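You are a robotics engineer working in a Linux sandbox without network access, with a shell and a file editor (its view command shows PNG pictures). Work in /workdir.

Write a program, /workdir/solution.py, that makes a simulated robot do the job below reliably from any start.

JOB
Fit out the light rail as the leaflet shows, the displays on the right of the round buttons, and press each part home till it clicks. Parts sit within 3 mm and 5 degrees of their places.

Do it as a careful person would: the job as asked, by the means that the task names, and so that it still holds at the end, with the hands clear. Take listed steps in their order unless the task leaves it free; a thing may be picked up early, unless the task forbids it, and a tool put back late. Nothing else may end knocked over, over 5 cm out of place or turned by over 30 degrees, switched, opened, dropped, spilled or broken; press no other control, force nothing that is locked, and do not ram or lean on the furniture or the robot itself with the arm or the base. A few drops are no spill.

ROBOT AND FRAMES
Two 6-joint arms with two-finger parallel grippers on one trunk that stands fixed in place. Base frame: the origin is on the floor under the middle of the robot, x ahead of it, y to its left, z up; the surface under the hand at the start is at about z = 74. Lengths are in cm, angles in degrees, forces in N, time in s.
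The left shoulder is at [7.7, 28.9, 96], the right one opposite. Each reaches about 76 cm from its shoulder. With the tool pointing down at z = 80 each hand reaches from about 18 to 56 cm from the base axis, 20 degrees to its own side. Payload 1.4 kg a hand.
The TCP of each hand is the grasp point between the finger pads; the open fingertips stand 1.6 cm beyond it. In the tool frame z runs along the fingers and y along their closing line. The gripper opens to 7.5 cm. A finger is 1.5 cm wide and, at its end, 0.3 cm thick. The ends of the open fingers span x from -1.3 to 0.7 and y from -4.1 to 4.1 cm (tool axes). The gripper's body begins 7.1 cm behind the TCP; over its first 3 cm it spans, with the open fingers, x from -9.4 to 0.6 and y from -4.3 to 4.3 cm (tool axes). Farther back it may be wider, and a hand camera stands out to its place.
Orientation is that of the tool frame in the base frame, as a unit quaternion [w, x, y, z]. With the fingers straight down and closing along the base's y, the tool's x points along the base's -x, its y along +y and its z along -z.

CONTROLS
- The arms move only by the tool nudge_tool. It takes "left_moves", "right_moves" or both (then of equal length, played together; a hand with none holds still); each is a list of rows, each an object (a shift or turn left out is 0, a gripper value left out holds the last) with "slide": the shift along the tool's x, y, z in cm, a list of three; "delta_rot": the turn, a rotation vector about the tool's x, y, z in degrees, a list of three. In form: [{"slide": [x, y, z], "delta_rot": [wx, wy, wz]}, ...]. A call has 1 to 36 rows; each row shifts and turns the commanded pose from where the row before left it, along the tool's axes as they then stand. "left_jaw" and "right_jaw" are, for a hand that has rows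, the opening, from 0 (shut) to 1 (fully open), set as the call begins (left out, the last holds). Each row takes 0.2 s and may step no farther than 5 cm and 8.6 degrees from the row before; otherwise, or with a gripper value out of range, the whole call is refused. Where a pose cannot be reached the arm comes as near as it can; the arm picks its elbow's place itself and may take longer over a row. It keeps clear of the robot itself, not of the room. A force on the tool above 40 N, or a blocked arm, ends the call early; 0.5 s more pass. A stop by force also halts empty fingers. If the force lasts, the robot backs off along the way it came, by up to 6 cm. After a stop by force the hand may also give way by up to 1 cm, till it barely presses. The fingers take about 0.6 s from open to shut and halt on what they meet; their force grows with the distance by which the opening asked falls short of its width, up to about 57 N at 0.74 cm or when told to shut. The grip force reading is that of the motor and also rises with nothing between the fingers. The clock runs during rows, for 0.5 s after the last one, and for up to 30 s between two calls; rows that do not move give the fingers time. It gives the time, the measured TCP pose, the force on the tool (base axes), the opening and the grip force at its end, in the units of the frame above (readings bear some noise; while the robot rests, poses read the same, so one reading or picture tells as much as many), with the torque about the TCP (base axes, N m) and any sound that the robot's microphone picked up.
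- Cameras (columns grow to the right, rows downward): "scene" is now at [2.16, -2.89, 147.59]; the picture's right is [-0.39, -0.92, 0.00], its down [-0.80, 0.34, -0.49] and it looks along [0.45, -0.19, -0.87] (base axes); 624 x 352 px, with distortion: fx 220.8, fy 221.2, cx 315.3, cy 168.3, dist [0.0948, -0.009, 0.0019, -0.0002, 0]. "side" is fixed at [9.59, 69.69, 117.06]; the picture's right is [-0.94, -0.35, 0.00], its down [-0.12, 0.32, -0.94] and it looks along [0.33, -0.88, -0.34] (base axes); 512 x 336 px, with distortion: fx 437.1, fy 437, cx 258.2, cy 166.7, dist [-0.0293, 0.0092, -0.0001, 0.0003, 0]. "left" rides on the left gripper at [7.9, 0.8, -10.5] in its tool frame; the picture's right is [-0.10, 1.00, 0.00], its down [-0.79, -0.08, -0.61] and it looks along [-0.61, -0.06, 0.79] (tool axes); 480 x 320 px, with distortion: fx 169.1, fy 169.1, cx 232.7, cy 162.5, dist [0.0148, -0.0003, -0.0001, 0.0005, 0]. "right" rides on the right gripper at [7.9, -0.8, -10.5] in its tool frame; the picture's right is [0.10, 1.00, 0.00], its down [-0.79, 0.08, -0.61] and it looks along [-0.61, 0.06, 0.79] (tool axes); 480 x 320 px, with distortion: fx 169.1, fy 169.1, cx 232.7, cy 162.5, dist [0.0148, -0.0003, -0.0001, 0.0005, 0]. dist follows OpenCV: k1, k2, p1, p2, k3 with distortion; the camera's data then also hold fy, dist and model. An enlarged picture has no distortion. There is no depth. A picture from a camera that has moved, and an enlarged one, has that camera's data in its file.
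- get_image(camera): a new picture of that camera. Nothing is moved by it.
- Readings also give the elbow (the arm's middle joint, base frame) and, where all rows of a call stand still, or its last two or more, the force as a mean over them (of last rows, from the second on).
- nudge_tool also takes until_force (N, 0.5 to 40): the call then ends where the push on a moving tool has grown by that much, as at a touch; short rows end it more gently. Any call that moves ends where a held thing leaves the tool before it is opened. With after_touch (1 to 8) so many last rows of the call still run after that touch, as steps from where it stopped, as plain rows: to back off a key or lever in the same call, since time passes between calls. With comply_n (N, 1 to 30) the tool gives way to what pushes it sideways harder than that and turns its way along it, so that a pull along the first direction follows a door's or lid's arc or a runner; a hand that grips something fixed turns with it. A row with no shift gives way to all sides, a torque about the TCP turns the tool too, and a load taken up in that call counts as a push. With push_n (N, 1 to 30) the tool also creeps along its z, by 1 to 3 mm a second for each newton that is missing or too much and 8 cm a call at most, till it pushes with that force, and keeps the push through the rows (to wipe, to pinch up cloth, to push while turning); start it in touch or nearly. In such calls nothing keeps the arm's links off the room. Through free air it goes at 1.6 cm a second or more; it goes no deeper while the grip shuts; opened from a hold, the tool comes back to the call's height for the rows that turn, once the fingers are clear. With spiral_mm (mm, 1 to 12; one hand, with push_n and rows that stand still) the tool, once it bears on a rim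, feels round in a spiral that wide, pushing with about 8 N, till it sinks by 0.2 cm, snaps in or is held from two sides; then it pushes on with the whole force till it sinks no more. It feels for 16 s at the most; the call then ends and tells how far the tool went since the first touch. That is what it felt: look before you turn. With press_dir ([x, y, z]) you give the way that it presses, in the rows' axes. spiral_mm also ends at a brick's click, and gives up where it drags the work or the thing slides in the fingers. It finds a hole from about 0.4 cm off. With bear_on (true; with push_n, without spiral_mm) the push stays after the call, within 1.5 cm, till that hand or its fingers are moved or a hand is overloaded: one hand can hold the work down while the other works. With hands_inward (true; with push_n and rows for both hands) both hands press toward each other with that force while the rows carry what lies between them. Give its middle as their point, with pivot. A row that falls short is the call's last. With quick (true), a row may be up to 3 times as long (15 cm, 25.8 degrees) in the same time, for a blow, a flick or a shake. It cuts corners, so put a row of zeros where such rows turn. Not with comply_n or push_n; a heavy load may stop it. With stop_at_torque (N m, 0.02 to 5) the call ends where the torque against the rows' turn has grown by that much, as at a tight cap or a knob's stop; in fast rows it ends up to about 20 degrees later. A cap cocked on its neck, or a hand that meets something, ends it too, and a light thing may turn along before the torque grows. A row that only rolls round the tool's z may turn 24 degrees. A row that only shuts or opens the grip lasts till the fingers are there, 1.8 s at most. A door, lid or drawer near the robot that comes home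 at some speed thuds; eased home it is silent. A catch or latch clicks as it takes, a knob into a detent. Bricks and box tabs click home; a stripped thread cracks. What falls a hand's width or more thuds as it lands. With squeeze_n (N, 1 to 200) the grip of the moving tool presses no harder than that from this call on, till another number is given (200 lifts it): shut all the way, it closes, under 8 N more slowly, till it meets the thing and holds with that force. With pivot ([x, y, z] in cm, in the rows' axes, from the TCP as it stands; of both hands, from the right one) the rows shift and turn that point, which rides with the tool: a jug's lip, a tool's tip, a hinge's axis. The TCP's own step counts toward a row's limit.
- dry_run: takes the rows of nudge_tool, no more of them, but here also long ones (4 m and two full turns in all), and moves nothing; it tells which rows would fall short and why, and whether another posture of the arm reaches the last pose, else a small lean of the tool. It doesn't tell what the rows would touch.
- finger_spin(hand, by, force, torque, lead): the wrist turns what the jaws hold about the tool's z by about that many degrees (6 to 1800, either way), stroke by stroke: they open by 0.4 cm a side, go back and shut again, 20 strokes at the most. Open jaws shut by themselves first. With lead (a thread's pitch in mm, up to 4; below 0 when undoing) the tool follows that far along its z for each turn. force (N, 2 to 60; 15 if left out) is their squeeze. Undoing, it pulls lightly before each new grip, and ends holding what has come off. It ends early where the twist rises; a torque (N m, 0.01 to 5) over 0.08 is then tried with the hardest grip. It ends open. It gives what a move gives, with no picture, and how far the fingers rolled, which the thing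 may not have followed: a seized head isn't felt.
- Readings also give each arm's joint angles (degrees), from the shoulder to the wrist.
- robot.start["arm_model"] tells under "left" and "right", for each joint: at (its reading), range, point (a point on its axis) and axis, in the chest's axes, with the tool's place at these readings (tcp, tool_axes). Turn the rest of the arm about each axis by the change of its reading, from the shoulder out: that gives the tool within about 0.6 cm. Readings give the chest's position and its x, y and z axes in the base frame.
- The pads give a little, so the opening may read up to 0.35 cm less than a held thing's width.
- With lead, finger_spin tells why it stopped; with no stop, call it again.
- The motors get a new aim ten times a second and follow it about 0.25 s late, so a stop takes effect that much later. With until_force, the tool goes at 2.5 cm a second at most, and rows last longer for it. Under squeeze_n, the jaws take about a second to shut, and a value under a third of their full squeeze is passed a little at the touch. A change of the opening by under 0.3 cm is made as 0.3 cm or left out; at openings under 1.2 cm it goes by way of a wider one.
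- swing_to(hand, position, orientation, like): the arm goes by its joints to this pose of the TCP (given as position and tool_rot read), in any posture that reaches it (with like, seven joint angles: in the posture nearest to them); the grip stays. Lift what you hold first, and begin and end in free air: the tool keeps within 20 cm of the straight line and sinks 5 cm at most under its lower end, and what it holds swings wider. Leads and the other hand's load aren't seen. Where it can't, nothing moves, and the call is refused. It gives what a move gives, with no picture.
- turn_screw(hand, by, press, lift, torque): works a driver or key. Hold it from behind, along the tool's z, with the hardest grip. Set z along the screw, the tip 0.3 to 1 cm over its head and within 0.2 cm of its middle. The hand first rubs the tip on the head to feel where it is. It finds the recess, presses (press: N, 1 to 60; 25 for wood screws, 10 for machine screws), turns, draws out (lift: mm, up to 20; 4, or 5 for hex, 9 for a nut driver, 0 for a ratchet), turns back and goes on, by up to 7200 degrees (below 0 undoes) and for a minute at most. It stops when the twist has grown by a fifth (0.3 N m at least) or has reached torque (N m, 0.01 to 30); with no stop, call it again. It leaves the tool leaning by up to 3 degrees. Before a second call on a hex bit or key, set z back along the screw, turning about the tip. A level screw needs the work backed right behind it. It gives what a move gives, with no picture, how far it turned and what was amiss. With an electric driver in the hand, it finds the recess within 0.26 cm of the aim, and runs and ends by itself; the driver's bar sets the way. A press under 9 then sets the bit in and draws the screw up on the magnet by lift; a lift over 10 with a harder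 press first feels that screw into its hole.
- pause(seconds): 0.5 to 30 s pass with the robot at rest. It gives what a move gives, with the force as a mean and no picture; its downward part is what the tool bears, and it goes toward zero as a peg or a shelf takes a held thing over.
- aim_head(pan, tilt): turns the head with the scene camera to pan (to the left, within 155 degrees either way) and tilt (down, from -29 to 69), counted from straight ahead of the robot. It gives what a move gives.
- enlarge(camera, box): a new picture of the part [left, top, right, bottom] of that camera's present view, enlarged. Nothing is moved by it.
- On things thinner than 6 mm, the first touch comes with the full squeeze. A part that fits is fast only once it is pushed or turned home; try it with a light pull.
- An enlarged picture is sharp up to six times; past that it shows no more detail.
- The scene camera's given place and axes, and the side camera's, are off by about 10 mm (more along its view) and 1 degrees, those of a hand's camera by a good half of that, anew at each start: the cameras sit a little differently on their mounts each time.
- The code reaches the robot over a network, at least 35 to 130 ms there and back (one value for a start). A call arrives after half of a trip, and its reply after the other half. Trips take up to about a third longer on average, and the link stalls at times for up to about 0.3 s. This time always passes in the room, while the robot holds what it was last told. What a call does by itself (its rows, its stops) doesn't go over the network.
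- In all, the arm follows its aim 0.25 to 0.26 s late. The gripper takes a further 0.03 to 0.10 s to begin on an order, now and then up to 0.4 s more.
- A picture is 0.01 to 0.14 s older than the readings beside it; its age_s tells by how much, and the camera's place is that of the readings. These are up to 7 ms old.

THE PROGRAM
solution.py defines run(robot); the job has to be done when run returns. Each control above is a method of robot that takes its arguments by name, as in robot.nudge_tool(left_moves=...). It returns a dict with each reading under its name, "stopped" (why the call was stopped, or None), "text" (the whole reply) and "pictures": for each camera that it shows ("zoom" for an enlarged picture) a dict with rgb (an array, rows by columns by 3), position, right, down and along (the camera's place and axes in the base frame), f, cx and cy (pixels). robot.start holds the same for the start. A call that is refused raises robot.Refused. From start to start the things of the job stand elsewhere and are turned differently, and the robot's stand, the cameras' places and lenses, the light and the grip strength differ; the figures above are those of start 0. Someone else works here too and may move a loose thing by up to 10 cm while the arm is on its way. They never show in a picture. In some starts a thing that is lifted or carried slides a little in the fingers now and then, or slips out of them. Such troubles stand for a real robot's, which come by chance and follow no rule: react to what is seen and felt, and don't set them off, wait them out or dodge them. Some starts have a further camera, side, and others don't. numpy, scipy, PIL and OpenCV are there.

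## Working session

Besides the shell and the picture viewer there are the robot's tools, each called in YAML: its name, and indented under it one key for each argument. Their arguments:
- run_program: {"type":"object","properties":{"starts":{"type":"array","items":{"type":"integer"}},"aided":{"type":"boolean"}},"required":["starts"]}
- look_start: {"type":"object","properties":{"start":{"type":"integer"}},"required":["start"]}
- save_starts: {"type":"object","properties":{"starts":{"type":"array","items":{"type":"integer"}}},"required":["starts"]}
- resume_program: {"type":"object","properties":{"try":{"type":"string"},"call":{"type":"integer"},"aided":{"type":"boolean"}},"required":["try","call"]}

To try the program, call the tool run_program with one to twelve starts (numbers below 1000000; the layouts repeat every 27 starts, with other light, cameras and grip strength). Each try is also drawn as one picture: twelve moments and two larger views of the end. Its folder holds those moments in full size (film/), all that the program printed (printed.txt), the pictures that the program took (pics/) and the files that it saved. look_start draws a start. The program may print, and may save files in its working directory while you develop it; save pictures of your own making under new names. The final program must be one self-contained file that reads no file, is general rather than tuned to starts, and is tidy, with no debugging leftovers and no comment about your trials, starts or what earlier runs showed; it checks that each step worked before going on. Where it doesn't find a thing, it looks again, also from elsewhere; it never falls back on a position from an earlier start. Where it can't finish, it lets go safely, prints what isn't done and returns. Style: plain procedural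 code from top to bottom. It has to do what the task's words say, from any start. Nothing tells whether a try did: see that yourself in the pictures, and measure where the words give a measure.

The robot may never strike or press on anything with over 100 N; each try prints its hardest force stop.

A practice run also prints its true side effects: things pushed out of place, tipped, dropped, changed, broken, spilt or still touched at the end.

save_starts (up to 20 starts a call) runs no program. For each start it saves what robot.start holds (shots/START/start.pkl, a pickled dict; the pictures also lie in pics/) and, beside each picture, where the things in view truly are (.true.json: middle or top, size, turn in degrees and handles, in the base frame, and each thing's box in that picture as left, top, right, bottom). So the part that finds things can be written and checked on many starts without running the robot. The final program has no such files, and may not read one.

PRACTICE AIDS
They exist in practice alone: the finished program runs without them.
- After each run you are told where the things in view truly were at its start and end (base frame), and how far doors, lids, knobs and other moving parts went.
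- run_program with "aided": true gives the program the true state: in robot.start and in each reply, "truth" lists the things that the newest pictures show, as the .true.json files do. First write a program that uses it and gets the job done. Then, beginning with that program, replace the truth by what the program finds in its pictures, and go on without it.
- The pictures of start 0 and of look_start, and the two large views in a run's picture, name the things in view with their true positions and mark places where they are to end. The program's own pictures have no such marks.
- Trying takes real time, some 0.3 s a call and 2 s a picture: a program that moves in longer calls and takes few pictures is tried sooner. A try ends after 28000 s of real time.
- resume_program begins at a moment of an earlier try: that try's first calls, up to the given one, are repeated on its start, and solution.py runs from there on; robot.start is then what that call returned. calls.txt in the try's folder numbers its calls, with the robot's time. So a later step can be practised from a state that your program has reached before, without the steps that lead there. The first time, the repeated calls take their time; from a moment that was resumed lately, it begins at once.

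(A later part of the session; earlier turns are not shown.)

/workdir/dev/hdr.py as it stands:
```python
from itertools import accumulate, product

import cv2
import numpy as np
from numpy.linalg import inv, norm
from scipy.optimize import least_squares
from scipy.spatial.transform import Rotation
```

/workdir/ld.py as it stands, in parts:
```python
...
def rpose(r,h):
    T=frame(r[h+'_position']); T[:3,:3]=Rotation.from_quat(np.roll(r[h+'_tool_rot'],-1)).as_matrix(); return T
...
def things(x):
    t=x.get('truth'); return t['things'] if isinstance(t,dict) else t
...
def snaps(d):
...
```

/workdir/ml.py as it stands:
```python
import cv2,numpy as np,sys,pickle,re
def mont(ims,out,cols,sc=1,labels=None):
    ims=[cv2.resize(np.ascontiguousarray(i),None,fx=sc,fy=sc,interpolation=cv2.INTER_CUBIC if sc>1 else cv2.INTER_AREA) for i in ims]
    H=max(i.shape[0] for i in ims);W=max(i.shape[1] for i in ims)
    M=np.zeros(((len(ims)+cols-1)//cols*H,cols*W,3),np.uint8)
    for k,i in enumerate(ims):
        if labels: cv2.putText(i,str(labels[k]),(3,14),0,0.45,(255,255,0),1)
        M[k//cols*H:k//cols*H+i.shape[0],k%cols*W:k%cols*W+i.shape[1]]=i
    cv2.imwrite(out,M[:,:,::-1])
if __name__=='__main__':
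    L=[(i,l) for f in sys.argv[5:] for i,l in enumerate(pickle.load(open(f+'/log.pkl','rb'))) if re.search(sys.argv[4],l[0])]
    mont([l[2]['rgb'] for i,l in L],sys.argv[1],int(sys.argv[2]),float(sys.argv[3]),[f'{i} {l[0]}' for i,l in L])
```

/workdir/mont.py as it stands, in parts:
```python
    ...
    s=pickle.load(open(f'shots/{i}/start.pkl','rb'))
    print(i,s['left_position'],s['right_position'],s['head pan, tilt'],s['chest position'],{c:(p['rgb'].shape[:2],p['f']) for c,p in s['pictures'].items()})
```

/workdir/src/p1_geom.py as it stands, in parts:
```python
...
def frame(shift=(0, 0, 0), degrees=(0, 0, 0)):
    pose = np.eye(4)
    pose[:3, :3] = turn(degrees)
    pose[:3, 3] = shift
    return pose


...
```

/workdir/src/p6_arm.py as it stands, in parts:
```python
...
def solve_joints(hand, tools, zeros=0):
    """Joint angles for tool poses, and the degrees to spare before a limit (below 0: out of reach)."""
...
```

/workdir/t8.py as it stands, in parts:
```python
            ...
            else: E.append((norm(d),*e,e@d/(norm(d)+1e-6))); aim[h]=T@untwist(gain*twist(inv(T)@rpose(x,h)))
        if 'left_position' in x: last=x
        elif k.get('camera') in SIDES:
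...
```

run_program:
  starts: [3,9,7,11,13,17,21,8]
  aided: true

```text
start 3: the program ran to its end; ended at 1056 s after 617 calls; force stops 0; side effects: none; picture: runs/010_start3/film.png
truly, at the start (base frame, cm): end terminator middle [39.6, 21.8, 75.0], turned 124.0 degrees; zone controller middle [33.6, 13.0, 75.6], turned 62.0 degrees; light module middle [62.8, -46.4, 75.3], turned -16.0 degrees; blank cover middle [29.4, -22.5, 75.1], turned 58.0 degrees; light module middle [60.3, 8.9, 75.3], turned 80.0 degrees; blank cover middle [73.9, -44.7, 75.1], turned -5.0 degrees; light module middle [31.9, -13.0, 75.3], turned -155.0 degrees; blank cover middle [50.3, -9.1, 75.1], turned -157.0 degrees; light module middle [46.9, 16.3, 75.3], turned -70.0 degrees; end terminator middle [47.1, 7.2, 75.0], turned 78.0 degrees; beacon middle [53.6, 18.1, 75.5], turned 112.0 degrees
truly, at the end (base frame, cm): end terminator middle [43.0, -40.4, 77.1], turned -134.0 degrees; zone controller middle [43.0, 0.8, 77.2], turned -90.0 degrees; light module middle [43.0, -5.7, 77.0], turned -90.0 degrees; blank cover middle [43.0, -10.7, 76.7], turned 90.0 degrees; light module middle [43.0, -15.6, 77.0], turned -90.0 degrees; blank cover middle [43.0, -30.5, 76.7], turned 90.0 degrees; light module middle [43.0, -25.5, 77.0], turned -90.0 degrees; blank cover middle [43.0, -20.6, 76.7], turned -90.0 degrees; light module middle [43.0, -35.5, 76.9], turned -91.0 degrees; end terminator middle [43.0, 5.4, 77.1], turned -151.0 degrees; beacon middle [43.0, 2.0, 80.3], turned 68.0 degrees

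start 9: the program ran to its end; ended at 979 s after 558 calls; force stops 0; side effects: none; picture: runs/010_start9/film.png
truly, at the start (base frame, cm): end terminator middle [55.4, 2.5, 75.0], turned -116.0 degrees; zone controller middle [63.1, -5.6, 75.6], turned 69.0 degrees; light module middle [54.4, -15.3, 75.3], turned 62.0 degrees; blank cover middle [49.3, -48.4, 75.1], turned 45.0 degrees; light module middle [62.1, 34.7, 75.3], turned -113.0 degrees; blank cover middle [33.6, -38.9, 75.1], turned -24.0 degrees; light module middle [56.1, -34.6, 75.3], turned 112.0 degrees; blank cover middle [31.3, -17.9, 75.1], turned 68.0 degrees; light module middle [53.7, 21.4, 75.3], turned 83.0 degrees; end terminator middle [38.9, 13.1, 75.0], turned -170.0 degrees; beacon middle [38.3, 23.1, 75.5], turned -32.0 degrees
truly, at the end (base frame, cm): end terminator middle [48.0, 15.4, 77.1], turned -120.0 degrees; zone controller middle [48.0, 10.8, 77.2], turned -90.0 degrees; light module middle [48.0, 4.3, 76.9], turned -90.0 degrees; blank cover middle [48.0, -0.7, 76.7], turned 89.0 degrees; light module middle [48.0, -5.6, 76.9], turned -90.0 degrees; blank cover middle [48.0, -20.5, 76.7], turned -89.0 degrees; light module middle [48.0, -15.5, 76.9], turned -90.0 degrees; blank cover middle [48.0, -10.6, 76.7], turned 91.0 degrees; light module middle [48.0, -25.5, 77.0], turned -91.0 degrees; end terminator middle [48.0, -30.4, 77.1], turned -116.0 degrees; beacon middle [48.0, 12.0, 80.3], turned 79.0 degrees

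start 7: the program ran to its end; ended at 1154 s after 663 calls; force stops 1, the hardest at 40 N; side effects: none; picture: runs/010_start7/film.png
truly, at the start (base frame, cm): end terminator middle [49.3, -13.8, 75.0], turned 108.0 degrees; zone controller middle [78.3, 20.0, 75.6], turned -124.0 degrees; light module middle [50.6, -54.9, 75.3], turned -38.0 degrees; blank cover middle [64.9, -19.4, 75.1], turned 8.0 degrees; light module middle [51.2, 35.5, 75.3], turned -96.0 degrees; blank cover middle [45.4, -30.1, 75.1], turned 45.0 degrees; light module middle [44.2, -21.6, 75.3], turned -69.0 degrees; blank cover middle [49.4, -37.4, 75.1], turned -158.0 degrees; light module middle [64.0, -8.0, 75.3], turned 104.0 degrees; end terminator middle [64.7, 10.4, 75.0], turned -89.0 degrees; beacon middle [46.7, 9.7, 75.5], turned -23.0 degrees
truly, at the end (base frame, cm): end terminator middle [53.0, 15.4, 77.1], turned 18.0 degrees; zone controller middle [53.0, 10.8, 77.2], turned -90.0 degrees; light module middle [53.0, 4.3, 76.9], turned -90.0 degrees; blank cover middle [53.0, -20.5, 76.7], turned 90.0 degrees; light module middle [53.0, -5.6, 77.0], turned -90.0 degrees; blank cover middle [53.0, -10.6, 76.7], turned 90.0 degrees; light module middle [53.0, -15.6, 77.0], turned -91.0 degrees; blank cover middle [53.0, -0.7, 76.7], turned -90.0 degrees; light module middle [53.0, -25.5, 76.9], turned -90.0 degrees; end terminator middle [53.0, -30.4, 77.1], turned -107.0 degrees; beacon middle [52.9, 8.8, 80.0], turned 44.0 degrees

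start 11: the program ran to its end; ended at 1160 s after 691 calls; force stops 0; side effects: none; picture: runs/010_start11/film.png
truly, at the start (base frame, cm): end terminator middle [49.7, 32.8, 75.0], turned -6.0 degrees; zone controller middle [55.0, 3.9, 75.6], turned -121.0 degrees; light module middle [43.4, -36.6, 75.3], turned -129.0 degrees; blank cover middle [54.6, -23.0, 75.1], turned -101.0 degrees; light module middle [36.1, 45.4, 75.3], turned 94.0 degrees; blank cover middle [74.7, -28.6, 75.1], turned 113.0 degrees; light module middle [61.3, -45.8, 75.3], turned 133.0 degrees; blank cover middle [42.0, 14.7, 75.1], turned 154.0 degrees; light module middle [32.1, 17.3, 75.3], turned -26.0 degrees; end terminator middle [51.0, 23.7, 75.0], turned -10.0 degrees; beacon middle [67.8, 34.8, 75.5], turned 109.0 degrees
truly, at the end (base frame, cm): end terminator middle [34.4, -25.4, 75.1], turned 14.0 degrees; zone controller middle [48.0, 15.8, 77.2], turned -90.0 degrees; light module middle [48.0, 9.3, 76.9], turned -91.0 degrees; blank cover middle [48.0, -5.6, 76.7], turned -89.0 degrees; light module middle [48.0, -0.6, 76.9], turned -90.0 degrees; blank cover middle [48.0, -15.5, 76.7], turned -91.0 degrees; light module middle [48.0, -10.5, 76.9], turned -91.0 degrees; blank cover middle [48.0, 4.3, 76.7], turned -91.0 degrees; light module middle [48.0, -20.4, 77.0], turned -90.0 degrees; end terminator middle [48.0, 20.4, 77.1], turned 94.0 degrees; beacon middle [48.0, 17.0, 80.3], turned 60.0 degrees

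start 13: the program ran to its end; ended at 1600 s after 1024 calls; force stops 0; side effects: none; picture: runs/010_start13/film.png
truly, at the start (base frame, cm): end terminator middle [51.8, 29.8, 75.0], turned -112.0 degrees; zone controller middle [53.9, -34.4, 75.6], turned -43.0 degrees; light module middle [49.6, -45.3, 75.3], turned 90.0 degrees; blank cover middle [40.9, -38.4, 75.1], turned 169.0 degrees; light module middle [70.0, 7.3, 75.3], turned 90.0 degrees; blank cover middle [33.9, -37.6, 75.1], turned -154.0 degrees; light module middle [37.0, -21.5, 75.3], turned 154.0 degrees; blank cover middle [54.3, -17.7, 75.1], turned -162.0 degrees; light module middle [42.1, -4.5, 75.3], turned -121.0 degrees; end terminator middle [59.3, 8.0, 75.0], turned -38.0 degrees; beacon middle [43.3, 18.7, 75.5], turned 34.0 degrees
truly, at the end (base frame, cm): end terminator middle [48.0, -35.4, 77.1], turned -90.0 degrees; zone controller middle [48.0, 5.8, 77.2], turned -91.0 degrees; light module middle [48.0, -0.7, 76.9], turned -90.0 degrees; blank cover middle [48.0, -5.7, 76.7], turned -90.0 degrees; light module middle [48.0, -10.6, 77.0], turned -90.0 degrees; blank cover middle [48.0, -15.6, 76.7], turned -90.0 degrees; light module middle [48.0, -20.5, 77.0], turned -89.0 degrees; blank cover middle [48.0, -25.5, 76.7], turned -91.0 degrees; light module middle [31.3, -9.1, 75.3], turned -158.0 degrees; end terminator middle [48.0, 10.4, 77.1], turned 165.0 degrees; beacon middle [31.2, -10.2, 78.1], turned -48.0 degrees

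start 17: the program ran to its end; ended at 1029 s after 634 calls; force stops 2, the hardest at 52 N; side effects: none; picture: runs/010_start17/film.png
truly, at the start (base frame, cm): end terminator middle [53.9, 27.5, 75.0], turned -9.0 degrees; zone controller middle [64.5, -5.3, 75.6], turned 143.0 degrees; light module middle [63.3, -15.3, 75.3], turned -171.0 degrees; blank cover middle [56.8, -41.7, 75.1], turned 72.0 degrees; light module middle [37.5, 8.9, 75.3], turned 106.0 degrees; blank cover middle [48.4, -21.5, 75.1], turned 7.0 degrees; light module middle [44.1, -10.1, 75.3], turned 91.0 degrees; blank cover middle [67.1, -27.1, 75.1], turned 43.0 degrees; light module middle [73.9, 28.2, 75.3], turned -110.0 degrees; end terminator middle [69.1, 2.8, 75.0], turned -144.0 degrees; beacon middle [46.3, 7.2, 75.5], turned 30.0 degrees
truly, at the end (base frame, cm): end terminator middle [53.0, -35.4, 77.1], turned -119.0 degrees; zone controller middle [53.0, 5.8, 77.2], turned -90.0 degrees; light module middle [53.0, -0.7, 76.9], turned -91.0 degrees; blank cover middle [53.0, -5.7, 76.7], turned 90.0 degrees; light module middle [53.0, -10.7, 77.0], turned -90.0 degrees; blank cover middle [53.0, -25.5, 76.7], turned 90.0 degrees; light module middle [53.0, -20.5, 76.9], turned -90.0 degrees; blank cover middle [53.0, -15.6, 76.7], turned -90.0 degrees; light module middle [53.0, -30.4, 77.0], turned -89.0 degrees; end terminator middle [53.0, 10.4, 77.1], turned -171.0 degrees; beacon middle [53.0, 7.0, 80.3], turned -161.0 degrees

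start 21: the program ran to its end; ended at 743 s after 504 calls; force stops 1, the hardest at 44 N; side effects: pl bench carton was pushed out of place; picture: runs/010_start21/film.png
truly, at the start (base frame, cm): end terminator middle [54.9, 23.5, 75.0], turned 6.0 degrees; zone controller middle [39.0, 10.3, 75.6], turned -93.0 degrees; light module middle [62.5, -53.9, 75.3], turned 38.0 degrees; blank cover middle [58.9, -19.3, 75.1], turned 133.0 degrees; light module middle [31.3, 21.4, 75.3], turned -82.0 degrees; blank cover middle [59.1, -39.7, 75.1], turned -130.0 degrees; light module middle [73.7, -36.0, 75.3], turned -6.0 degrees; blank cover middle [52.9, -33.9, 75.1], turned 95.0 degrees; light module middle [39.6, -11.9, 75.3], turned 158.0 degrees; end terminator middle [55.1, 18.2, 75.0], turned 36.0 degrees; beacon middle [52.7, 2.2, 75.5], turned 61.0 degrees
truly, at the end (base frame, cm): end terminator middle [48.0, -35.4, 77.1], turned -116.0 degrees; zone controller middle [39.0, 10.3, 75.6], turned -93.0 degrees; light module middle [48.0, -0.7, 76.9], turned -89.0 degrees; blank cover middle [48.0, -15.6, 76.7], turned 90.0 degrees; light module middle [48.0, -10.6, 76.9], turned -90.0 degrees; blank cover middle [48.0, -25.5, 76.7], turned -90.0 degrees; light module middle [48.0, -20.5, 76.9], turned -90.0 degrees; blank cover middle [48.0, -5.7, 76.7], turned -90.0 degrees; light module middle [48.0, -30.5, 77.0], turned -90.0 degrees; end terminator middle [48.0, 10.4, 77.1], turned 98.0 degrees; beacon middle [59.7, 22.6, 75.5], turned 88.0 degrees

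start 8: the program ran to its end; ended at 1132 s after 685 calls; force stops 5, the hardest at 40 N; side effects: none; picture: runs/010_start8/film.png
truly, at the start (base frame, cm): end terminator middle [72.0, 32.5, 75.0], turned -126.0 degrees; zone controller middle [55.9, 9.7, 75.6], turned 174.0 degrees; light module middle [32.0, -21.8, 75.3], turned -51.0 degrees; blank cover middle [52.5, -21.8, 75.1], turned 8.0 degrees; light module middle [36.6, 25.1, 75.3], turned 125.0 degrees; blank cover middle [62.7, -31.7, 75.1], turned -148.0 degrees; light module middle [39.5, -7.2, 75.3], turned -91.0 degrees; blank cover middle [54.5, -4.0, 75.1], turned 156.0 degrees; light module middle [68.7, 42.1, 75.3], turned 39.0 degrees; end terminator middle [63.1, 29.5, 75.0], turned -73.0 degrees; beacon middle [50.0, 37.4, 75.5], turned -78.0 degrees
truly, at the end (base frame, cm): end terminator middle [48.0, 20.4, 77.1], turned 68.0 degrees; zone controller middle [48.0, 15.8, 77.2], turned -90.0 degrees; light module middle [48.0, 9.3, 77.0], turned -90.0 degrees; blank cover middle [48.0, -5.6, 76.7], turned 91.0 degrees; light module middle [48.0, -0.6, 76.9], turned -90.0 degrees; blank cover middle [48.0, -15.5, 76.7], turned -90.0 degrees; light module middle [48.0, -10.5, 76.9], turned -90.0 degrees; blank cover middle [48.0, 4.3, 76.7], turned 91.0 degrees; light module middle [48.0, -20.5, 76.9], turned -90.0 degrees; end terminator middle [48.0, -25.4, 77.1], turned -131.0 degrees; beacon middle [48.0, 17.0, 80.3], turned 76.0 degrees
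```

```bash
cd /workdir; for s in 7 11 13 21; do echo "== $s"; grep -E "DONE|LOST|UNSEEN|OPEN|drag|REACH|Error|cpu|STOP|SURVEY" runs/010_start$s/out.txt | cut -c1-170; done
```

```text
== 7
[62] LOST
[72] SURVEY [('blank cover', [50.0, -38.0, 75.0, 0.0, 0.0, 22.0]), ('blank cover', [66.0, -20.0, 75.0, 0.0, -0.0, 8.0]), ('blank cover', [39.0, -31.0, 75.0, 0.0, 0.0, 46.
[95] STOP in row 8 (right hand): it sank and bears again, or is held from two sides
[98] DONE blank cover
[133] DONE blank cover
[164] DONE blank cover
[211] STOP in row 8 (right hand): it sank and bears again, or is held from two sides
[222] DONE end terminator
[254] STOP in row 4 (left hand): the held thing left the tool
[254] LOST
[264] SURVEY [('blue module', [39.0, 2.0, 75.0, -0.0, 0.0, -33.0])]
[293] STOP in row 8 (left hand): it sank and bears again, or is held from two sides
[296] DONE blue module
[309] STOP in row 7 (left hand): the held thing left the tool
[309] LOST
[319] SURVEY [('red module', [53.0, 23.0, 76.0, 82.0, 44.0, 44.0])]
[368] STOP in row 8 (right hand): it sank and bears again, or is held from two sides
[371] DONE red module
[394] STOP in row 8 (right hand): it sank and bears again, or is held from two sides
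[397] DONE yellow module
[440] STOP in row 8 (right hand): it sank and bears again, or is held from two sides
[443] DONE green module
[451] SURVEY []
[454]   drag [-0.98 -0.17  0.  ] 1.20 (array([ 27.38,  39.59, 122.41, -26.77,  -5.15,  69.83]), np.float64(18.79694448431681))
[457] STOP in row 4 (right hand): the force on the tool passed its limit at 40 N (the readings are from after the stop); the commande
[471] STOP in row 19 (right hand): the held thing left the tool
[471] LOST
[481] SURVEY [('end terminator', [44.0, -4.0, 75.0, 122.0, 11.0, -122.0])]
[519] DONE end terminator
[525] UNSEEN zone controller
[533] SURVEY [('zone controller', [80.0, 20.0, 75.0, 0.0, 0.0, -124.0])]
[536]   drag [-0.98  0.17  0.  ] 1.20 (array([-11.93, 101.51,  13.76,  -5.23,   3.66, -88.67]), np.float64(-18.06584771856521))
[600] DONE zone controller
[662] DONE beacon
[663] OPEN []
[663] cpu 96.62
== 11
[91] DONE blank cover
[128] DONE blank cover
[195] DONE blank cover
[249] DONE end terminator
[298] STOP in row 8 (left hand): it sank and bears again, or is held from two sides
[313] STOP in row 8 (left hand): it sank and bears again, or is held from two sides
[316] DONE end terminator
[368] STOP in row 8 (right hand): it sank and bears again, or is held from two sides
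[381] DONE blue module
[408] STOP in row 8 (left hand): it sank and bears again, or is held from two sides
[411] DONE red module
[443] STOP in row 8 (right hand): it sank and bears again, or is held from two sides
[446] DONE yellow module
[495] STOP in row 8 (right hand): it sank and bears again, or is held from two sides
[515] LOST
[525] SURVEY [('green module', [42.0, -19.0, 76.0, 71.0, -66.0, -66.0])]
[573] STOP in row 8 (right hand): it sank and bears again, or is held from two sides
[576] DONE green module
[621] STOP in row 8 (left hand): it sank and bears again, or is held from two sides
[633] DONE zone controller
[690] DONE beacon
[691] OPEN []
[691] cpu 53.54
== 13
[81] DONE blank cover
[109] DONE blank cover
[150] DONE blank cover
[207] DONE end terminator
[253] STOP in row 8 (right hand): it sank and bears again, or is held from two sides
[257] DONE end terminator
[287] STOP in row 8 (right hand): it sank and bears again, or is held from two sides
[290] DONE blue module
[337] STOP in row 8 (right hand): it sank and bears again, or is held from two sides
[340] DONE red module
[363] STOP in row 8 (right hand): it sank and bears again, or is held from two sides
[366] DONE yellow module
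[392] UNSEEN green module
[400] SURVEY []
[453] DONE zone controller
[483] UNSEEN beacon
[492] SURVEY [('beacon', [30.0, -12.0, 76.0, -31.0, 86.0, 31.0])]
[504] UNSEEN beacon
[513] SURVEY [('beacon', [30.0, -12.0, 76.0, -31.0, 86.0, 31.0])]
[525] UNSEEN beacon
[534] SURVEY [('beacon', [30.0, -12.0, 76.0, -31.0, 86.0, 31.0])]
[546] UNSEEN beacon
[555] SURVEY [('beacon', [30.0, -12.0, 76.0, -31.0, 86.0, 31.0])]
[561] UNSEEN beacon
[570] SURVEY [('beacon', [30.0, -12.0, 76.0, -31.0, 86.0, 31.0])]
[582] UNSEEN beacon
[591] SURVEY [('beacon', [30.0, -12.0, 76.0, -31.0, 86.0, 31.0])]
[598] SURVEY [('beacon', [30.0, -12.0, 76.0, -31.0, 86.0, 31.0])]
[603] UNSEEN beacon
[612] SURVEY [('beacon', [30.0, -12.0, 76.0, -31.0, 86.0, 31.0])]
[624] UNSEEN beacon
[633] SURVEY [('beacon', [30.0, -12.0, 76.0, -31.0, 86.0, 31.0])]
[645] UNSEEN beacon
[654] SURVEY [('beacon', [30.0, -12.0, 76.0, -31.0, 86.0, 31.0])]
[660] UNSEEN beacon
[669] SURVEY [('beacon', [30.0, -12.0, 76.0, -31.0, 86.0, 31.0])]
[675] UNSEEN beacon
[684] SURVEY [('beacon', [30.0, -12.0, 76.0, -31.0, 86.0, 31.0])]
[696] UNSEEN beacon
[705] SURVEY [('beacon', [30.0, -12.0, 76.0, -31.0, 86.0, 31.0])]
[717] UNSEEN beacon
[726] SURVEY [('beacon', [30.0, -12.0, 76.0, -31.0, 86.0, 31.0])]
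[743] SURVEY [('beacon', [30.0, -12.0, 76.0, -31.0, 86.0, 31.0])]
[755] UNSEEN beacon
[764] SURVEY [('beacon', [30.0, -12.0, 76.0, -31.0, 86.0, 31.0])]
[776] UNSEEN beacon
[785] SURVEY [('beacon', [30.0, -12.0, 76.0, -31.0, 86.0, 31.0])]
[791] UNSEEN beacon
[800] SURVEY [('beacon', [30.0, -12.0, 76.0, -31.0, 86.0, 31.0])]
[812] UNSEEN beacon
[821] SURVEY [('beacon', [30.0, -12.0, 76.0, -31.0, 86.0, 31.0])]
[833] UNSEEN beacon
[842] SURVEY [('beacon', [30.0, -12.0, 76.0, -31.0, 86.0, 31.0])]
[854] UNSEEN beacon
[863] SURVEY [('beacon', [30.0, -12.0, 76.0, -31.0, 86.0, 31.0])]
[880] SURVEY [('beacon', [30.0, -12.0, 76.0, -31.0, 86.0, 31.0])]
[892] UNSEEN beacon
[901] SURVEY [('beacon', [30.0, -12.0, 76.0, -31.0, 86.0, 31.0])]
[907] UNSEEN beacon
[916] SURVEY [('beacon', [30.0, -12.0, 76.0, -31.0, 86.0, 31.0])]
[922] UNSEEN beacon
[931] SURVEY [('beacon', [30.0, -12.0, 76.0, -31.0, 86.0, 31.0])]
[937] UNSEEN beacon
[946] SURVEY [('beacon', [30.0, -12.0, 76.0, -31.0, 86.0, 31.0])]
[958] UNSEEN beacon
[967] SURVEY [('beacon', [30.0, -12.0, 76.0, -31.0, 86.0, 31.0])]
[979] UNSEEN beacon
[988] SURVEY [('beacon', [30.0, -12.0, 76.0, -31.0, 86.0, 31.0])]
[1000] UNSEEN beacon
[1009] SURVEY [('beacon', [30.0, -12.0, 76.0, -31.0, 86.0, 31.0])]
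[1015] UNSEEN beacon
[1024] SURVEY [('beacon', [30.0, -12.0, 76.0, -31.0, 86.0, 31.0])]
[1024] OPEN ['green module', 'beacon']
[1024] cpu 185.96
== 21
[99] DONE blank cover
[123] STOP in row 8 (right hand): it sank and bears again, or is held from two sides
[134] DONE blank cover
[211] STOP in row 8 (right hand): it sank and bears again, or is held from two sides
[222] DONE blank cover
[270] DONE end terminator
[313] STOP in row 8 (left hand): it sank and bears again, or is held from two sides
[316] DONE end terminator
[361] STOP in row 8 (right hand): it sank and bears again, or is held from two sides
[364] DONE blue module
[390] STOP in row 8 (right hand): it sank and bears again, or is held from two sides
[393] DONE red module
[441] STOP in row 8 (right hand): it sank and bears again, or is held from two sides
[444] DONE yellow module
[467] STOP in row 8 (right hand): it sank and bears again, or is held from two sides
[470] DONE green module
[473] STOP in row 33 (left hand): the force on the tool passed its limit at 44 N (the readings are from after the stop); the commande
[475] UNSEEN zone controller
[483] SURVEY []
[490] SURVEY []
[497] SURVEY []
[504] SURVEY []
[504] OPEN ['zone controller', 'beacon']
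[504] cpu 49.36
```

```bash
cd /workdir && cat > og.sh <<'E'
#!/bin/bash
# og.sh run a b [width]
awk -v a=$2 -v b=$3 '{n=substr($1,2)+0; if(n>=a&&n<=b)print}' runs/$1/out.txt | sed 's/  */ /g' | cut -c1-${4:-190}
E
chmod +x og.sh; ./og.sh 010_start7 600 662; cat tt.py; cat pv.py ov.py
```

```text
[600] DONE zone controller
[605] seen [0.21 0.16 0.03 0.69 0.02 0. ] 0.80 0.98
[605] beacon right 7.10 False [30, 30] [46.2 10.11] [ 30.9 -11.56]
[607] check [-0.08 -0.07 0.01 -0. -0. 0.13] 0.98
[610] at [ 0.07 0. -0.04 0.1 0.2 -0.12] [-1.9, -3.5, 0.3]
[611] shut 2.99
[614] held [ 0.14 0. -0.08 -0. -0.04 0. ] 0.97 38
[617] held [-0. -0. 0. -0. 0.01 0. ] 0.95 37
[619] down [-0.51 0.14 0.23 0.48 -0.51 -0.16] [0.3, -0.1, 2.8]
[626] seen [-0.22 1.04 -0.25 0.95 -0.08 -0. ] 0.89 0.98
[626] beacon left 3.60 True [-45, 45] [ 30.13 -12.29] [53.79 11.6 ]
[628] check [ 0.24 -0.02 -0.17 0.03 0.02 0.35] 0.95
[631] at [ 0.02 -0.02 0.01 0.1 0.05 0.15] [-0.8, 1.0, 1.1]
[632] shut 2.97
[635] held [ 0.17 -0.01 0.28 0.03 0.43 0.02] 0.94 30
[638] held [-0. -0. 0.02 0. 0.06 0. ] 0.97 31
[638] rail [ 0.06 -0.11 -0.14 -0.09 0.42 0.26] 0.93 281 off [ 1.94 0.16 5.64 0.12 -0.62 -0.41]
[641] held [-0.01 0. 0.01 0. 0.04 -0. ] 0.94 30
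[641] rail [-0.11 -0.07 -0.13 -0.08 0.47 0.17] 0.88 230 off [ 0.18 -0.09 2.23 0.08 -0.12 0.01]
[644] held [-0.01 0. 0.01 -0. 0.02 -0. ] 0.81 26
[644] rail [-0.09 -0.1 -0.15 -0.08 0.49 0.1 ] 0.85 228 off [ 0.07 0.08 1.31 0.15 -0.07 0.07]
[647] held [-0. 0. 0.01 -0. 0.02 -0. ] 0.78 25
[647] rail [-0.12 -0.1 -0.14 -0.08 0.55 0.06] 0.88 235 off [-0. 0.08 1.15 0.24 -0.08 0.08]
[648] pushed [-0.14 0.03 -0.3 0.95 3.46 0.45] [-4.5, 9.4, 11.5] 1103.8
[649] spiral [ 0.01 -0.16 -0.18 4.12 8.07 -0.18] [-10.3, 7.9, 12.5] 1120.6 / [0.17, 0.2, 0.06]
[652] held [ 0. 0. 0.01 -0. 0.01 0. ] 0.71 22
[652] rail [-0.05 -0.2 -0.42 0.05 0.02 0.03] 0.90 259 off [-0.02 -0.07 0.15 4.04 6.93 -0.09]
[654] SOUND pop
[659] pressed 20 [-0.03 0.5 -2.82] [-0.6, 1.2, 5.0]
[660] SOUND snap
[660] pressed 30 [-0.22 1.33 -3.69] [-2.5, 0.7, 27.8]
[662] DONE beacon
# tt.py run a b : truth of the part nearest to the moving hand, call by call
from ld import *
L=pickle.load(open('runs/'+sys.argv[1]+'/log.pkl','rb'))[1]
for i in range(int(sys.argv[2]),int(sys.argv[3])+1):
    n,k,x=L[i-1]
    if n!='nudge_tool' or isinstance(x,str) or not things(x): continue
    h='left' if 'left_moves' in k else 'right'; T=rpose(x,h); t=min(things(x),key=lambda t:norm(t['centre']-T[:3,3]))
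    print(i,h[0],len(k[h+'_moves']),{a:b for a,b in k.items() if a in('push_n','spiral_mm')} or '',t['name'][:6],t['centre'],t['yaw'],t['tilt'],'in tool',moved(inv(T),t['centre']).round(1),'pitch',round(np.degrees(np.arctan2(T[2,0],-T[2,2]))),x[h+'_gripper_width'],x[h+'_wrist_force'],x.get('heard',''))
# usage: pv.py rundir cols scale idx...   (idx = 1-based call numbers or ranges a-b; only pictures are shown)
import pickle,sys,cv2,numpy as np
from ml import mont
ims=[];L=None
cols,sc=int(sys.argv[1]),float(sys.argv[2])
for a in sys.argv[3:]:
    if '_' in a: L=pickle.load(open('runs/'+a+'/log.pkl','rb'))[1]; continue
    lo,hi=(map(int,a.split('-')) if '-' in a else (int(a),int(a)))
    for i in range(lo,hi+1):
        n,k,x=L[i-1]
        if n in('get_image','enlarge'):
            im=list(x['pictures'].values())[0]['rgb'].copy(); im=cv2.resize(im,(480,320)); cv2.putText(im,str(i),(5,25),0,.9,(255,255,0),2); ims.append(im)
mont(ims,'v/a.png',cols,sc)
# ov.py cols scale run idx... : overlay of the believed pose on logged hand pictures
from ld import *
ims=[]
for a in sys.argv[3:]:
    if '_' in a: S,L=snaps('runs/'+a); continue
    k=[i for i,s in enumerate(S) if s['i']==int(a)][0]; s=S[k]; v=sview(s)
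    p=s['tool']@s['held'] if s.get('held') is not None else s['part']
    im=draw(v,[(s['shape'],p)],1.5); im=crop(im,v,middle(s['shape'],p),110); cv2.putText(im,a,(3,15),0,.5,(255,255,0),1); ims.append(im)
mont(ims,'v/a.png',int(sys.argv[1]),float(sys.argv[2]))
```

View /workdir/runs/010_start21/film.png

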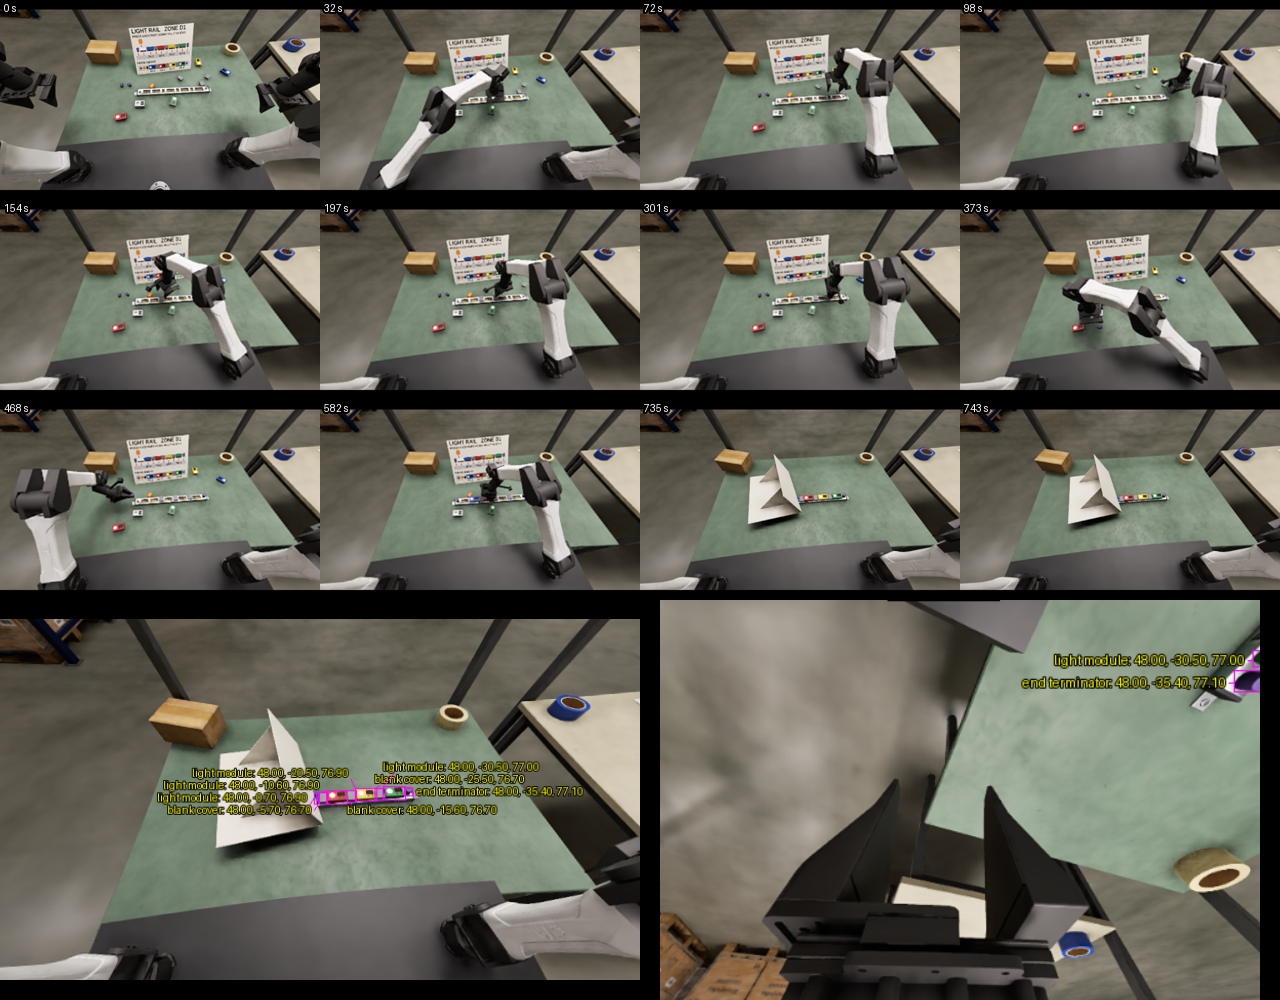

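```bash
cd /workdir && ./og.sh 010_start21 468 484 && export OMP_NUM_THREADS=1 && python - <<'E'
from ld import *
L=pickle.load(open('runs/010_start21/log.pkl','rb'))[1]
for i in range(471,476): print(i,L[i-1][0],{k:(len(v) if isinstance(v,list) else v) for k,v in L[i-1][1].items()})
T=rpose(L[471][2],'left')
for j,r in enumerate(L[472][1]['left_moves']):
    T=T@frame(r['slide'],r['delta_rot'])
    if j%4==0 or j>32: print(j,T[:3,3].round(1),solve_joints('left',T)[0].round())
S,L=snaps('runs/010_start21')
s=S[-1]; print(s['name'],s['part'][:3,3],s['leaflet'][:3,3]); print([(n,p[:2,3].round()) for n,p in S[0]['loose']])
E
```

```text
[470] DONE green module
[473] STOP in row 33 (left hand): the force on the tool passed its limit at 44 N (the readings are from after the stop); the commande
[475] UNSEEN zone controller
[483] SURVEY []
471 nudge_tool {'right_moves': 31}
472 nudge_tool {'left_moves': 2, 'left_jaw': 1.0}
473 nudge_tool {'left_moves': 33}
474 enlarge {'camera': 'left', 'box': 4}
475 get_image {'camera': 'left'}
0 [13.9 52.4 99.8] [70.  2. 98. 80. -0. -2.]
4 [20.1 51.8 98.6] [56.  7. 96. 77. -0. -9.]
8 [25.2 49.9 97.5] [ 44.  11.  94.  76.  -0. -15.]
12 [30.8 46.2 96. ] [ 30.  15.  92.  74.   0. -22.]
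16 [35.9 40.6 94.4] [ 15.  20.  90.  72.   0. -29.]
20 [39.5 33.4 92.6] [  1.  25.  87.  70.   0. -36.]
24 [41.2 25.9 90.8] [-12.  29.  85.  68.   1. -42.]
28 [41.  17.6 88.8] [-25.  33.  83.  66.   1. -49.]
32 [39.2 10.3 87. ] [-36.  37.  81.  65.   1. -54.]
zone controller [38.401 11.494 74.8  ] [ 79.779 -10.368  73.989]
[('blue module', array([ 63., -53.])), ('red module', array([31., 23.])), ('yellow module', array([ 74., -35.])), ('green module', array([ 39., -11.])), ('beacon', array([54.,  3.])), ('end terminator', array([54., 19.])), ('end terminator', array([54., 25.])), ('zone controller', array([38., 11.])), ('blank cover', array([ 59., -18.])), ('blank cover', array([ 59., -38.]))]
```

```bash
cd /workdir && ./og.sh 010_start21 444 470 && python pv.py 5 0.55 010_start21 430-476 && ls runs/010_start21/film
```

```text
[444] DONE yellow module
[447] seen [-0.02 -0.34 0.25 -0.06 0.28 0.09] 0.63 0.96
[447] green module right 0.03 True [0, 0] [ 39.38 -10.37] [ 47.72 -29.1 ]
[449] check [-0.02 0.08 -0.08 -0.01 -0.02 0. ] 0.99
[452] at [ 0.02 -0.12 0.04 0.18 -0.16 -0.16] [0.4, 0.6, 1.2]
[453] shut 3.93
[456] held [-0.02 -0. -0.05 0.03 0.44 0.05] 0.86 89
[459] held [-0. 0. -0.01 -0.01 -0.03 -0. ] 0.85 111
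[459] rail [-0.02 -0.04 -0.04 -0.07 0.94 0.06] 0.88 157 off [-0.24 -0.18 6.8 0.06 -0.9 -0.36]
[462] held [-0.01 0. -0. -0.01 -0.04 -0. ] 0.84 108
[462] rail [-0. -0. 0.05 -0.07 1.06 0.07] 0.95 161 off [-0.05 -0.12 2.3 -0.04 -0.38 0.08]
[465] held [-0.01 0. 0.01 -0.01 -0.07 0. ] 0.82 108
[465] rail [-0.01 0. 0.05 -0.06 1.09 0.07] 0.95 184 off [-0.08 0.01 1.31 -0.13 0.23 -0.15]
[466] pushed [-0.01 0.05 0.3 -0.18 -0.12 0. ] [-2.1, 0.4, 14.4] 692.5
[467] STOP in row 8 (right hand): it sank and bears again, or is held from two sides
[467] SOUND snap
[467] spiral [ 0.11 0.06 0.18 -0.74 -0.52 0.01] [-0.2, 1.4, 1.0] 702.5 / [0.02, 0.01, -0.3]
[470] DONE green module
00_0s.png
01_32s.png
02_72s.png
03_98s.png
04_154s.png
05_197s.png
06_301s.png
07_373s.png
08_468s.png
09_582s.png
10_735s.png
11_743s.png
```

View /workdir/v/a.png

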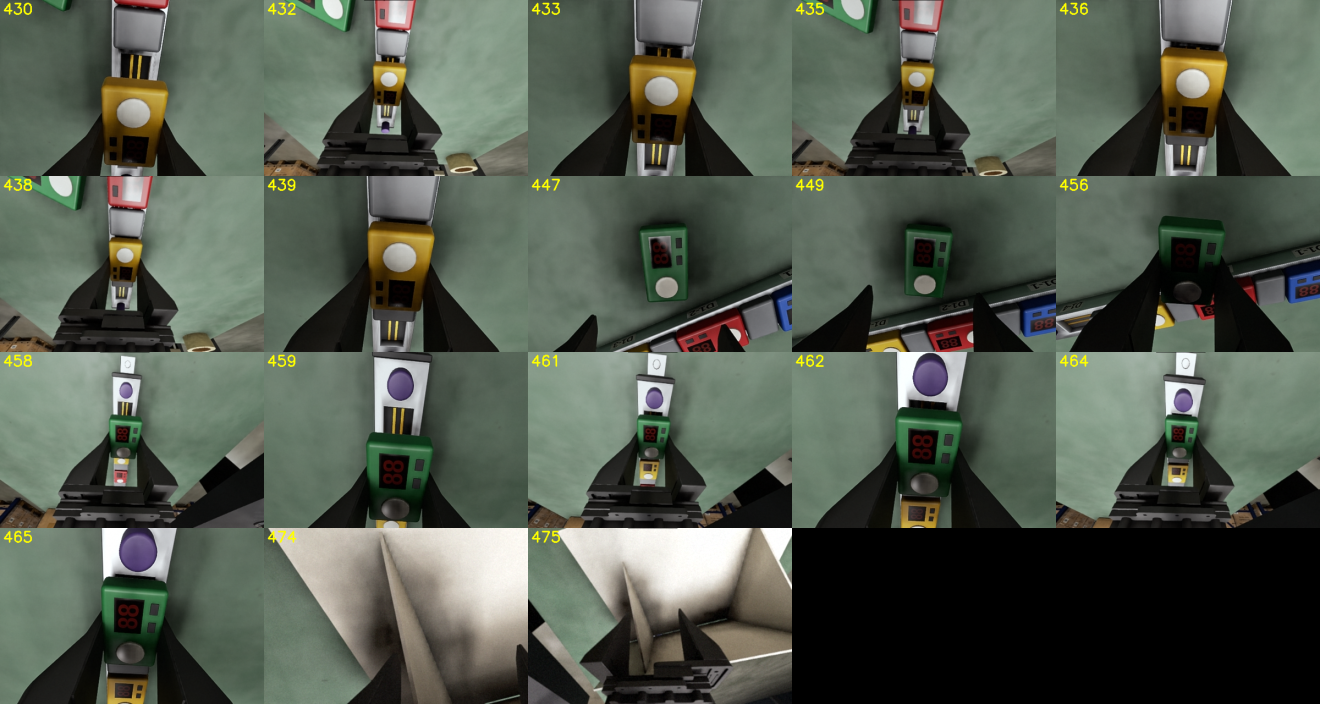

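```bash
cd /workdir && export OMP_NUM_THREADS=1 && python - <<'E'
from ld import *
L=pickle.load(open('runs/010_start21/log.pkl','rb'))[1]
last=None
for i,(n,k,x) in enumerate(L,1):
    if isinstance(x,str): continue
    T=things(x) or []
    b=[t for t in T if t['name']=='beacon']
    if b and (last is None or norm(np.subtract(b[0]['centre'],last))>.5): last=b[0]['centre']; print(i,x.get('t'),last)
    if i>=466 and i<478: print('  ',i,n,x.get('t'),x.get('heard'),x.get('left_position'),x.get('right_position'),x.get('left_elbow'),x.get('right_elbow'),sorted({t['name'] for t in T}))
print(L[472][2]['text'][:1500])
E
cat runs/010_start21/calls.txt | sed -n 468,478p | cut -c1-200; ls runs/010_start21
```

```text
1 1.3 [52.7, 2.2, 75.5]
409 621.1 [58.2, 37.9, 75.6]
   466 nudge_tool 692.5 None [12.26, 52.34, 100.15] [48.03, -30.73, 78.15] [6.6, 32.3, 122.41] [26.42, -28.69, 114.78] ['beacon', 'blank cover', 'end terminator', 'light module', 'zone controller']
   467 nudge_tool 702.5 snap [12.26, 52.34, 100.15] [48.05, -30.84, 78.03] [6.6, 32.3, 122.41] [26.69, -28.7, 114.6] ['beacon', 'blank cover', 'end terminator', 'light module', 'zone controller']
   468 nudge_tool 703.9 None [12.26, 52.34, 100.15] [48.06, -30.84, 78.0] [6.6, 32.3, 122.41] [26.69, -28.7, 114.6] ['beacon', 'blank cover', 'end terminator', 'light module', 'zone controller']
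   469 nudge_tool 705.9 None [12.26, 52.34, 100.15] [48.07, -30.81, 78.07] [6.6, 32.3, 122.41] [26.6, -28.59, 114.6] ['beacon', 'blank cover', 'end terminator', 'light module', 'zone controller']
   470 nudge_tool 707.4 None [12.26, 52.34, 100.15] [48.2, -30.93, 83.03] [6.6, 32.3, 122.41] [25.12, -28.79, 116.1] ['beacon', 'blank cover', 'end terminator', 'light module', 'zone controller']
   471 nudge_tool 714.2 None [12.26, 52.34, 100.15] [12.15, -52.23, 100.14] [6.6, 32.3, 122.41] [6.59, -32.3, 122.4] ['beacon', 'blank cover', 'end terminator', 'light module', 'zone controller']
   472 nudge_tool 715.4 None [12.27, 52.34, 100.15] [12.15, -52.22, 100.14] [6.6, 32.3, 122.41] [6.59, -32.3, 122.4] ['beacon', 'blank cover', 'end terminator', 'light module', 'zone controller']
473 722.4 [59.8, 25.3, 75.6]
   473 nudge_tool 722.4 None [43.41, 13.8, 90.72] [12.16, -52.24, 100.12] [19.69, 21.49, 118.31] [6.59, -32.3, 122.4] ['beacon', 'blank cover', 'end terminator', 'leaflet', 'light module', 'zone controller']
   474 enlarge None None None None None None ['beacon', 'blank cover', 'end terminator', 'leaflet', 'light module', 'zone controller']
475 None [59.7, 23.2, 75.6]
   475 get_image None None None None None None ['beacon', 'blank cover', 'end terminator', 'leaflet', 'light module', 'zone controller']
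476 730.1 [59.7, 22.6, 75.5]
   476 nudge_tool 730.1 None [12.2, 52.55, 100.78] [12.16, -52.22, 100.13] [6.6, 31.99, 122.4] [6.59, -32.3, 122.4] ['beacon', 'blank cover', 'end terminator', 'light module', 'zone controller']
   477 get_image None None None None None None ['beacon', 'blank cover', 'end terminator', 'light module', 'zone controller']
t: 722.4
left_position: [43.41, 13.8, 90.72]
left_tool_rot: [0.034, 0.64, 0.763, 0.086]
left_wrist_force: [-0.6, -1.1, 3.7]
left_wrist_torque: [-0.29, 0.1, -0.05]
left_gripper_width: 7.49
left_grip_force: 0.0
left_joint angles: [31.8, 32.4, 0.0, 80.7, 61.5, 99.2, -48.7]
left_elbow: [19.69, 21.49, 118.31]
right_position: [12.16, -52.24, 100.12]
right_tool_rot: [0.0, 0.605, 0.797, 0.002]
right_wrist_force: [0.5, 0.4, -0.4]
right_wrist_torque: [-0.04, -0.02, 0.02]
right_gripper_width: 5.62
right_grip_force: 0.1
right_joint angles: [-74.6, 0.8, 0.0, 99.0, 80.3, 89.8, -0.2]
right_elbow: [6.59, -32.3, 122.4]
left joints allow a turn about the tool's z of: [60.0, -170.0]
chest position: [0.0, -0.0, 96.0]
chest axes: [[1.0, -0.0001, 0.0], [0.0001, 1.0, 0.0], [0.0, 0.0, 1.0]]
head pan, tilt: [-5.0, 55.0]
stops so far: 1, the hardest at 44 N
stopped in row 33 (left hand): the force on the tool passed its limit at 44 N (the readings are from after the stop); the commanded pose is now the measured one
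468 703.9 s nudge_tool
469 705.9 s nudge_tool
470 707.4 s nudge_tool
471 714.2 s nudge_tool
472 715.4 s nudge_tool
473 722.4 s nudge_tool
474 722.5 s enlarge
475 722.9 s get_image
476 730.1 s nudge_tool
477 730.2 s get_image
478 730.3 s enlarge
calls.txt
film
film.png
log.pkl
out.txt
pics
printed.txt
snap.pkl
solution.py
```

```bash
cd /workdir && export OMP_NUM_THREADS=1 && ./og.sh 010_start21 393 420 && python - <<'E'
from ld import *
L=pickle.load(open('runs/010_start21/log.pkl','rb'))[1]
for nm in('beacon','leaflet'):
  last=None
  for i,(n,k,x) in enumerate(L,1):
    if isinstance(x,str): continue
    b=[t for t in things(x) or [] if t['name']==nm]
    if b and (last is None or norm(np.subtract(b[0]['centre'],last))>.2): last=b[0]['centre']; print(nm,i,x.get('t'),b[0])
for i in range(402,413):
    n,k,x=L[i-1]; print(i,n,x.get('t'),x.get('heard'),x.get('right_position'),x.get('right_wrist_force'),[t['centre'] for t in things(x) if t['name']=='beacon'])
E
```

```text
[393] DONE red module
[396] seen [-1.06 -0.04 0.04 -0.31 0.48 0.33] 0.67 0.97
[396] yellow module right 4.57 False [-50, -50] [ 73.15 -34.71] [30. 10.]
[398] check [-0.03 -0.19 -0.06 -0.06 -0.12 -0.3 ] 0.91
[404] at [-0.01 0. -0. -0.1 0.05 0. ] [-4.2, 1.6, 0.7]
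[405] shut 3.90
[408] held [ 0.02 0.01 0.19 0.19 -1.28 -0.08] 0.84 70
[410] held [-0.01 -0. -0. 0.02 0.07 -0.07] 0.84 69
[412] down [ 0.17 -0.01 0.39 -0.51 -0.74 0.45] [-0.7, -1.2, 3.5]
[417] seen [ 0.11 -0.14 0.36 0.01 -0.16 0.96] 0.66 0.97
[417] yellow module right 0.00 True [0, 0] [30.11 10.13] [ 47.67 -19.17]
[419] check [ 0.11 -0.02 0.1 0.06 0.02 -0.06] 0.98
beacon 1 1.3 {'name': 'beacon', 'centre': [52.7, 2.2, 75.5], 'size': [3.1, 3.1, 4.3], 'yaw': 61.0, 'tilt': 90, 'foot_top_z': [73.8, 77.3]}
beacon 409 621.1 {'name': 'beacon', 'centre': [58.2, 37.9, 75.6], 'size': [3.1, 3.1, 4.3], 'yaw': 81.0, 'tilt': 91, 'foot_top_z': [73.6, 77.5]}
beacon 473 722.4 {'name': 'beacon', 'centre': [59.8, 25.3, 75.6], 'size': [3.1, 3.1, 4.3], 'yaw': 88.0, 'tilt': 90, 'foot_top_z': [73.6, 77.5]}
beacon 474 None {'name': 'beacon', 'centre': [59.8, 25.0, 75.6], 'size': [3.1, 3.1, 4.3], 'yaw': 88.0, 'tilt': 90, 'foot_top_z': [73.8, 77.3]}
beacon 475 None {'name': 'beacon', 'centre': [59.7, 23.2, 75.6], 'size': [3.1, 3.1, 4.3], 'yaw': 88.0, 'tilt': 90, 'foot_top_z': [73.4, 77.7]}
beacon 476 730.1 {'name': 'beacon', 'centre': [59.7, 22.6, 75.5], 'size': [3.1, 3.1, 4.3], 'yaw': 88.0, 'tilt': 90, 'foot_top_z': [73.8, 77.3]}
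leaflet 11 19.7 {'name': 'leaflet', 'centre': [76.3, -7.1, 87.3], 'size': [42.0, 19.3, 26.5], 'yaw': -85.0, 'tilt': 0, 'foot_top_z': [74.0, 100.5]}
leaflet 409 621.1 {'name': 'leaflet', 'centre': [48.5, 33.3, 78.5], 'size': [42.0, 19.3, 26.5], 'yaw': -135.0, 'tilt': 129, 'foot_top_z': [62.4, 94.7]}
leaflet 473 722.4 {'name': 'leaflet', 'centre': [52.6, 15.5, 81.3], 'size': [42.0, 19.3, 26.5], 'yaw': -160.0, 'tilt': 121, 'foot_top_z': [64.1, 98.4]}
402 nudge_tool 609.7 None [72.45, -36.48, 78.64] [3.1, 0.0, -1.6] [[52.7, 2.2, 75.5]]
403 nudge_tool 611.1 None [73.53, -36.51, 77.48] [-4.1, -0.1, 1.0] [[52.7, 2.2, 75.5]]
404 nudge_tool 612.0 None [73.32, -36.51, 76.93] [-4.2, 1.6, 0.7] [[52.7, 2.2, 75.5]]
405 nudge_tool 613.2 None [73.42, -36.56, 76.94] [-2.0, -0.8, 1.0] [[52.7, 2.2, 75.5]]
406 nudge_tool 614.5 None [73.04, -36.51, 77.82] [3.2, -0.9, -1.5] [[52.7, 2.2, 75.5]]
407 nudge_tool 615.9 None [70.88, -36.22, 81.15] [3.1, -1.0, -1.5] [[52.7, 2.2, 75.5]]
408 enlarge None None None None [[52.7, 2.2, 75.5]]
409 nudge_tool 621.1 None [30.99, 6.07, 80.61] [0.9, 0.4, -0.3] [[58.2, 37.9, 75.6]]
410 enlarge None None None None [[58.2, 37.9, 75.6]]
411 nudge_tool 622.5 None [30.04, 8.02, 77.72] [-0.3, 0.2, -0.2] [[58.2, 37.9, 75.6]]
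412 nudge_tool 624.7 None [30.17, 8.27, 77.14] [-0.7, -1.2, 3.5] [[58.2, 37.9, 75.6]]
```

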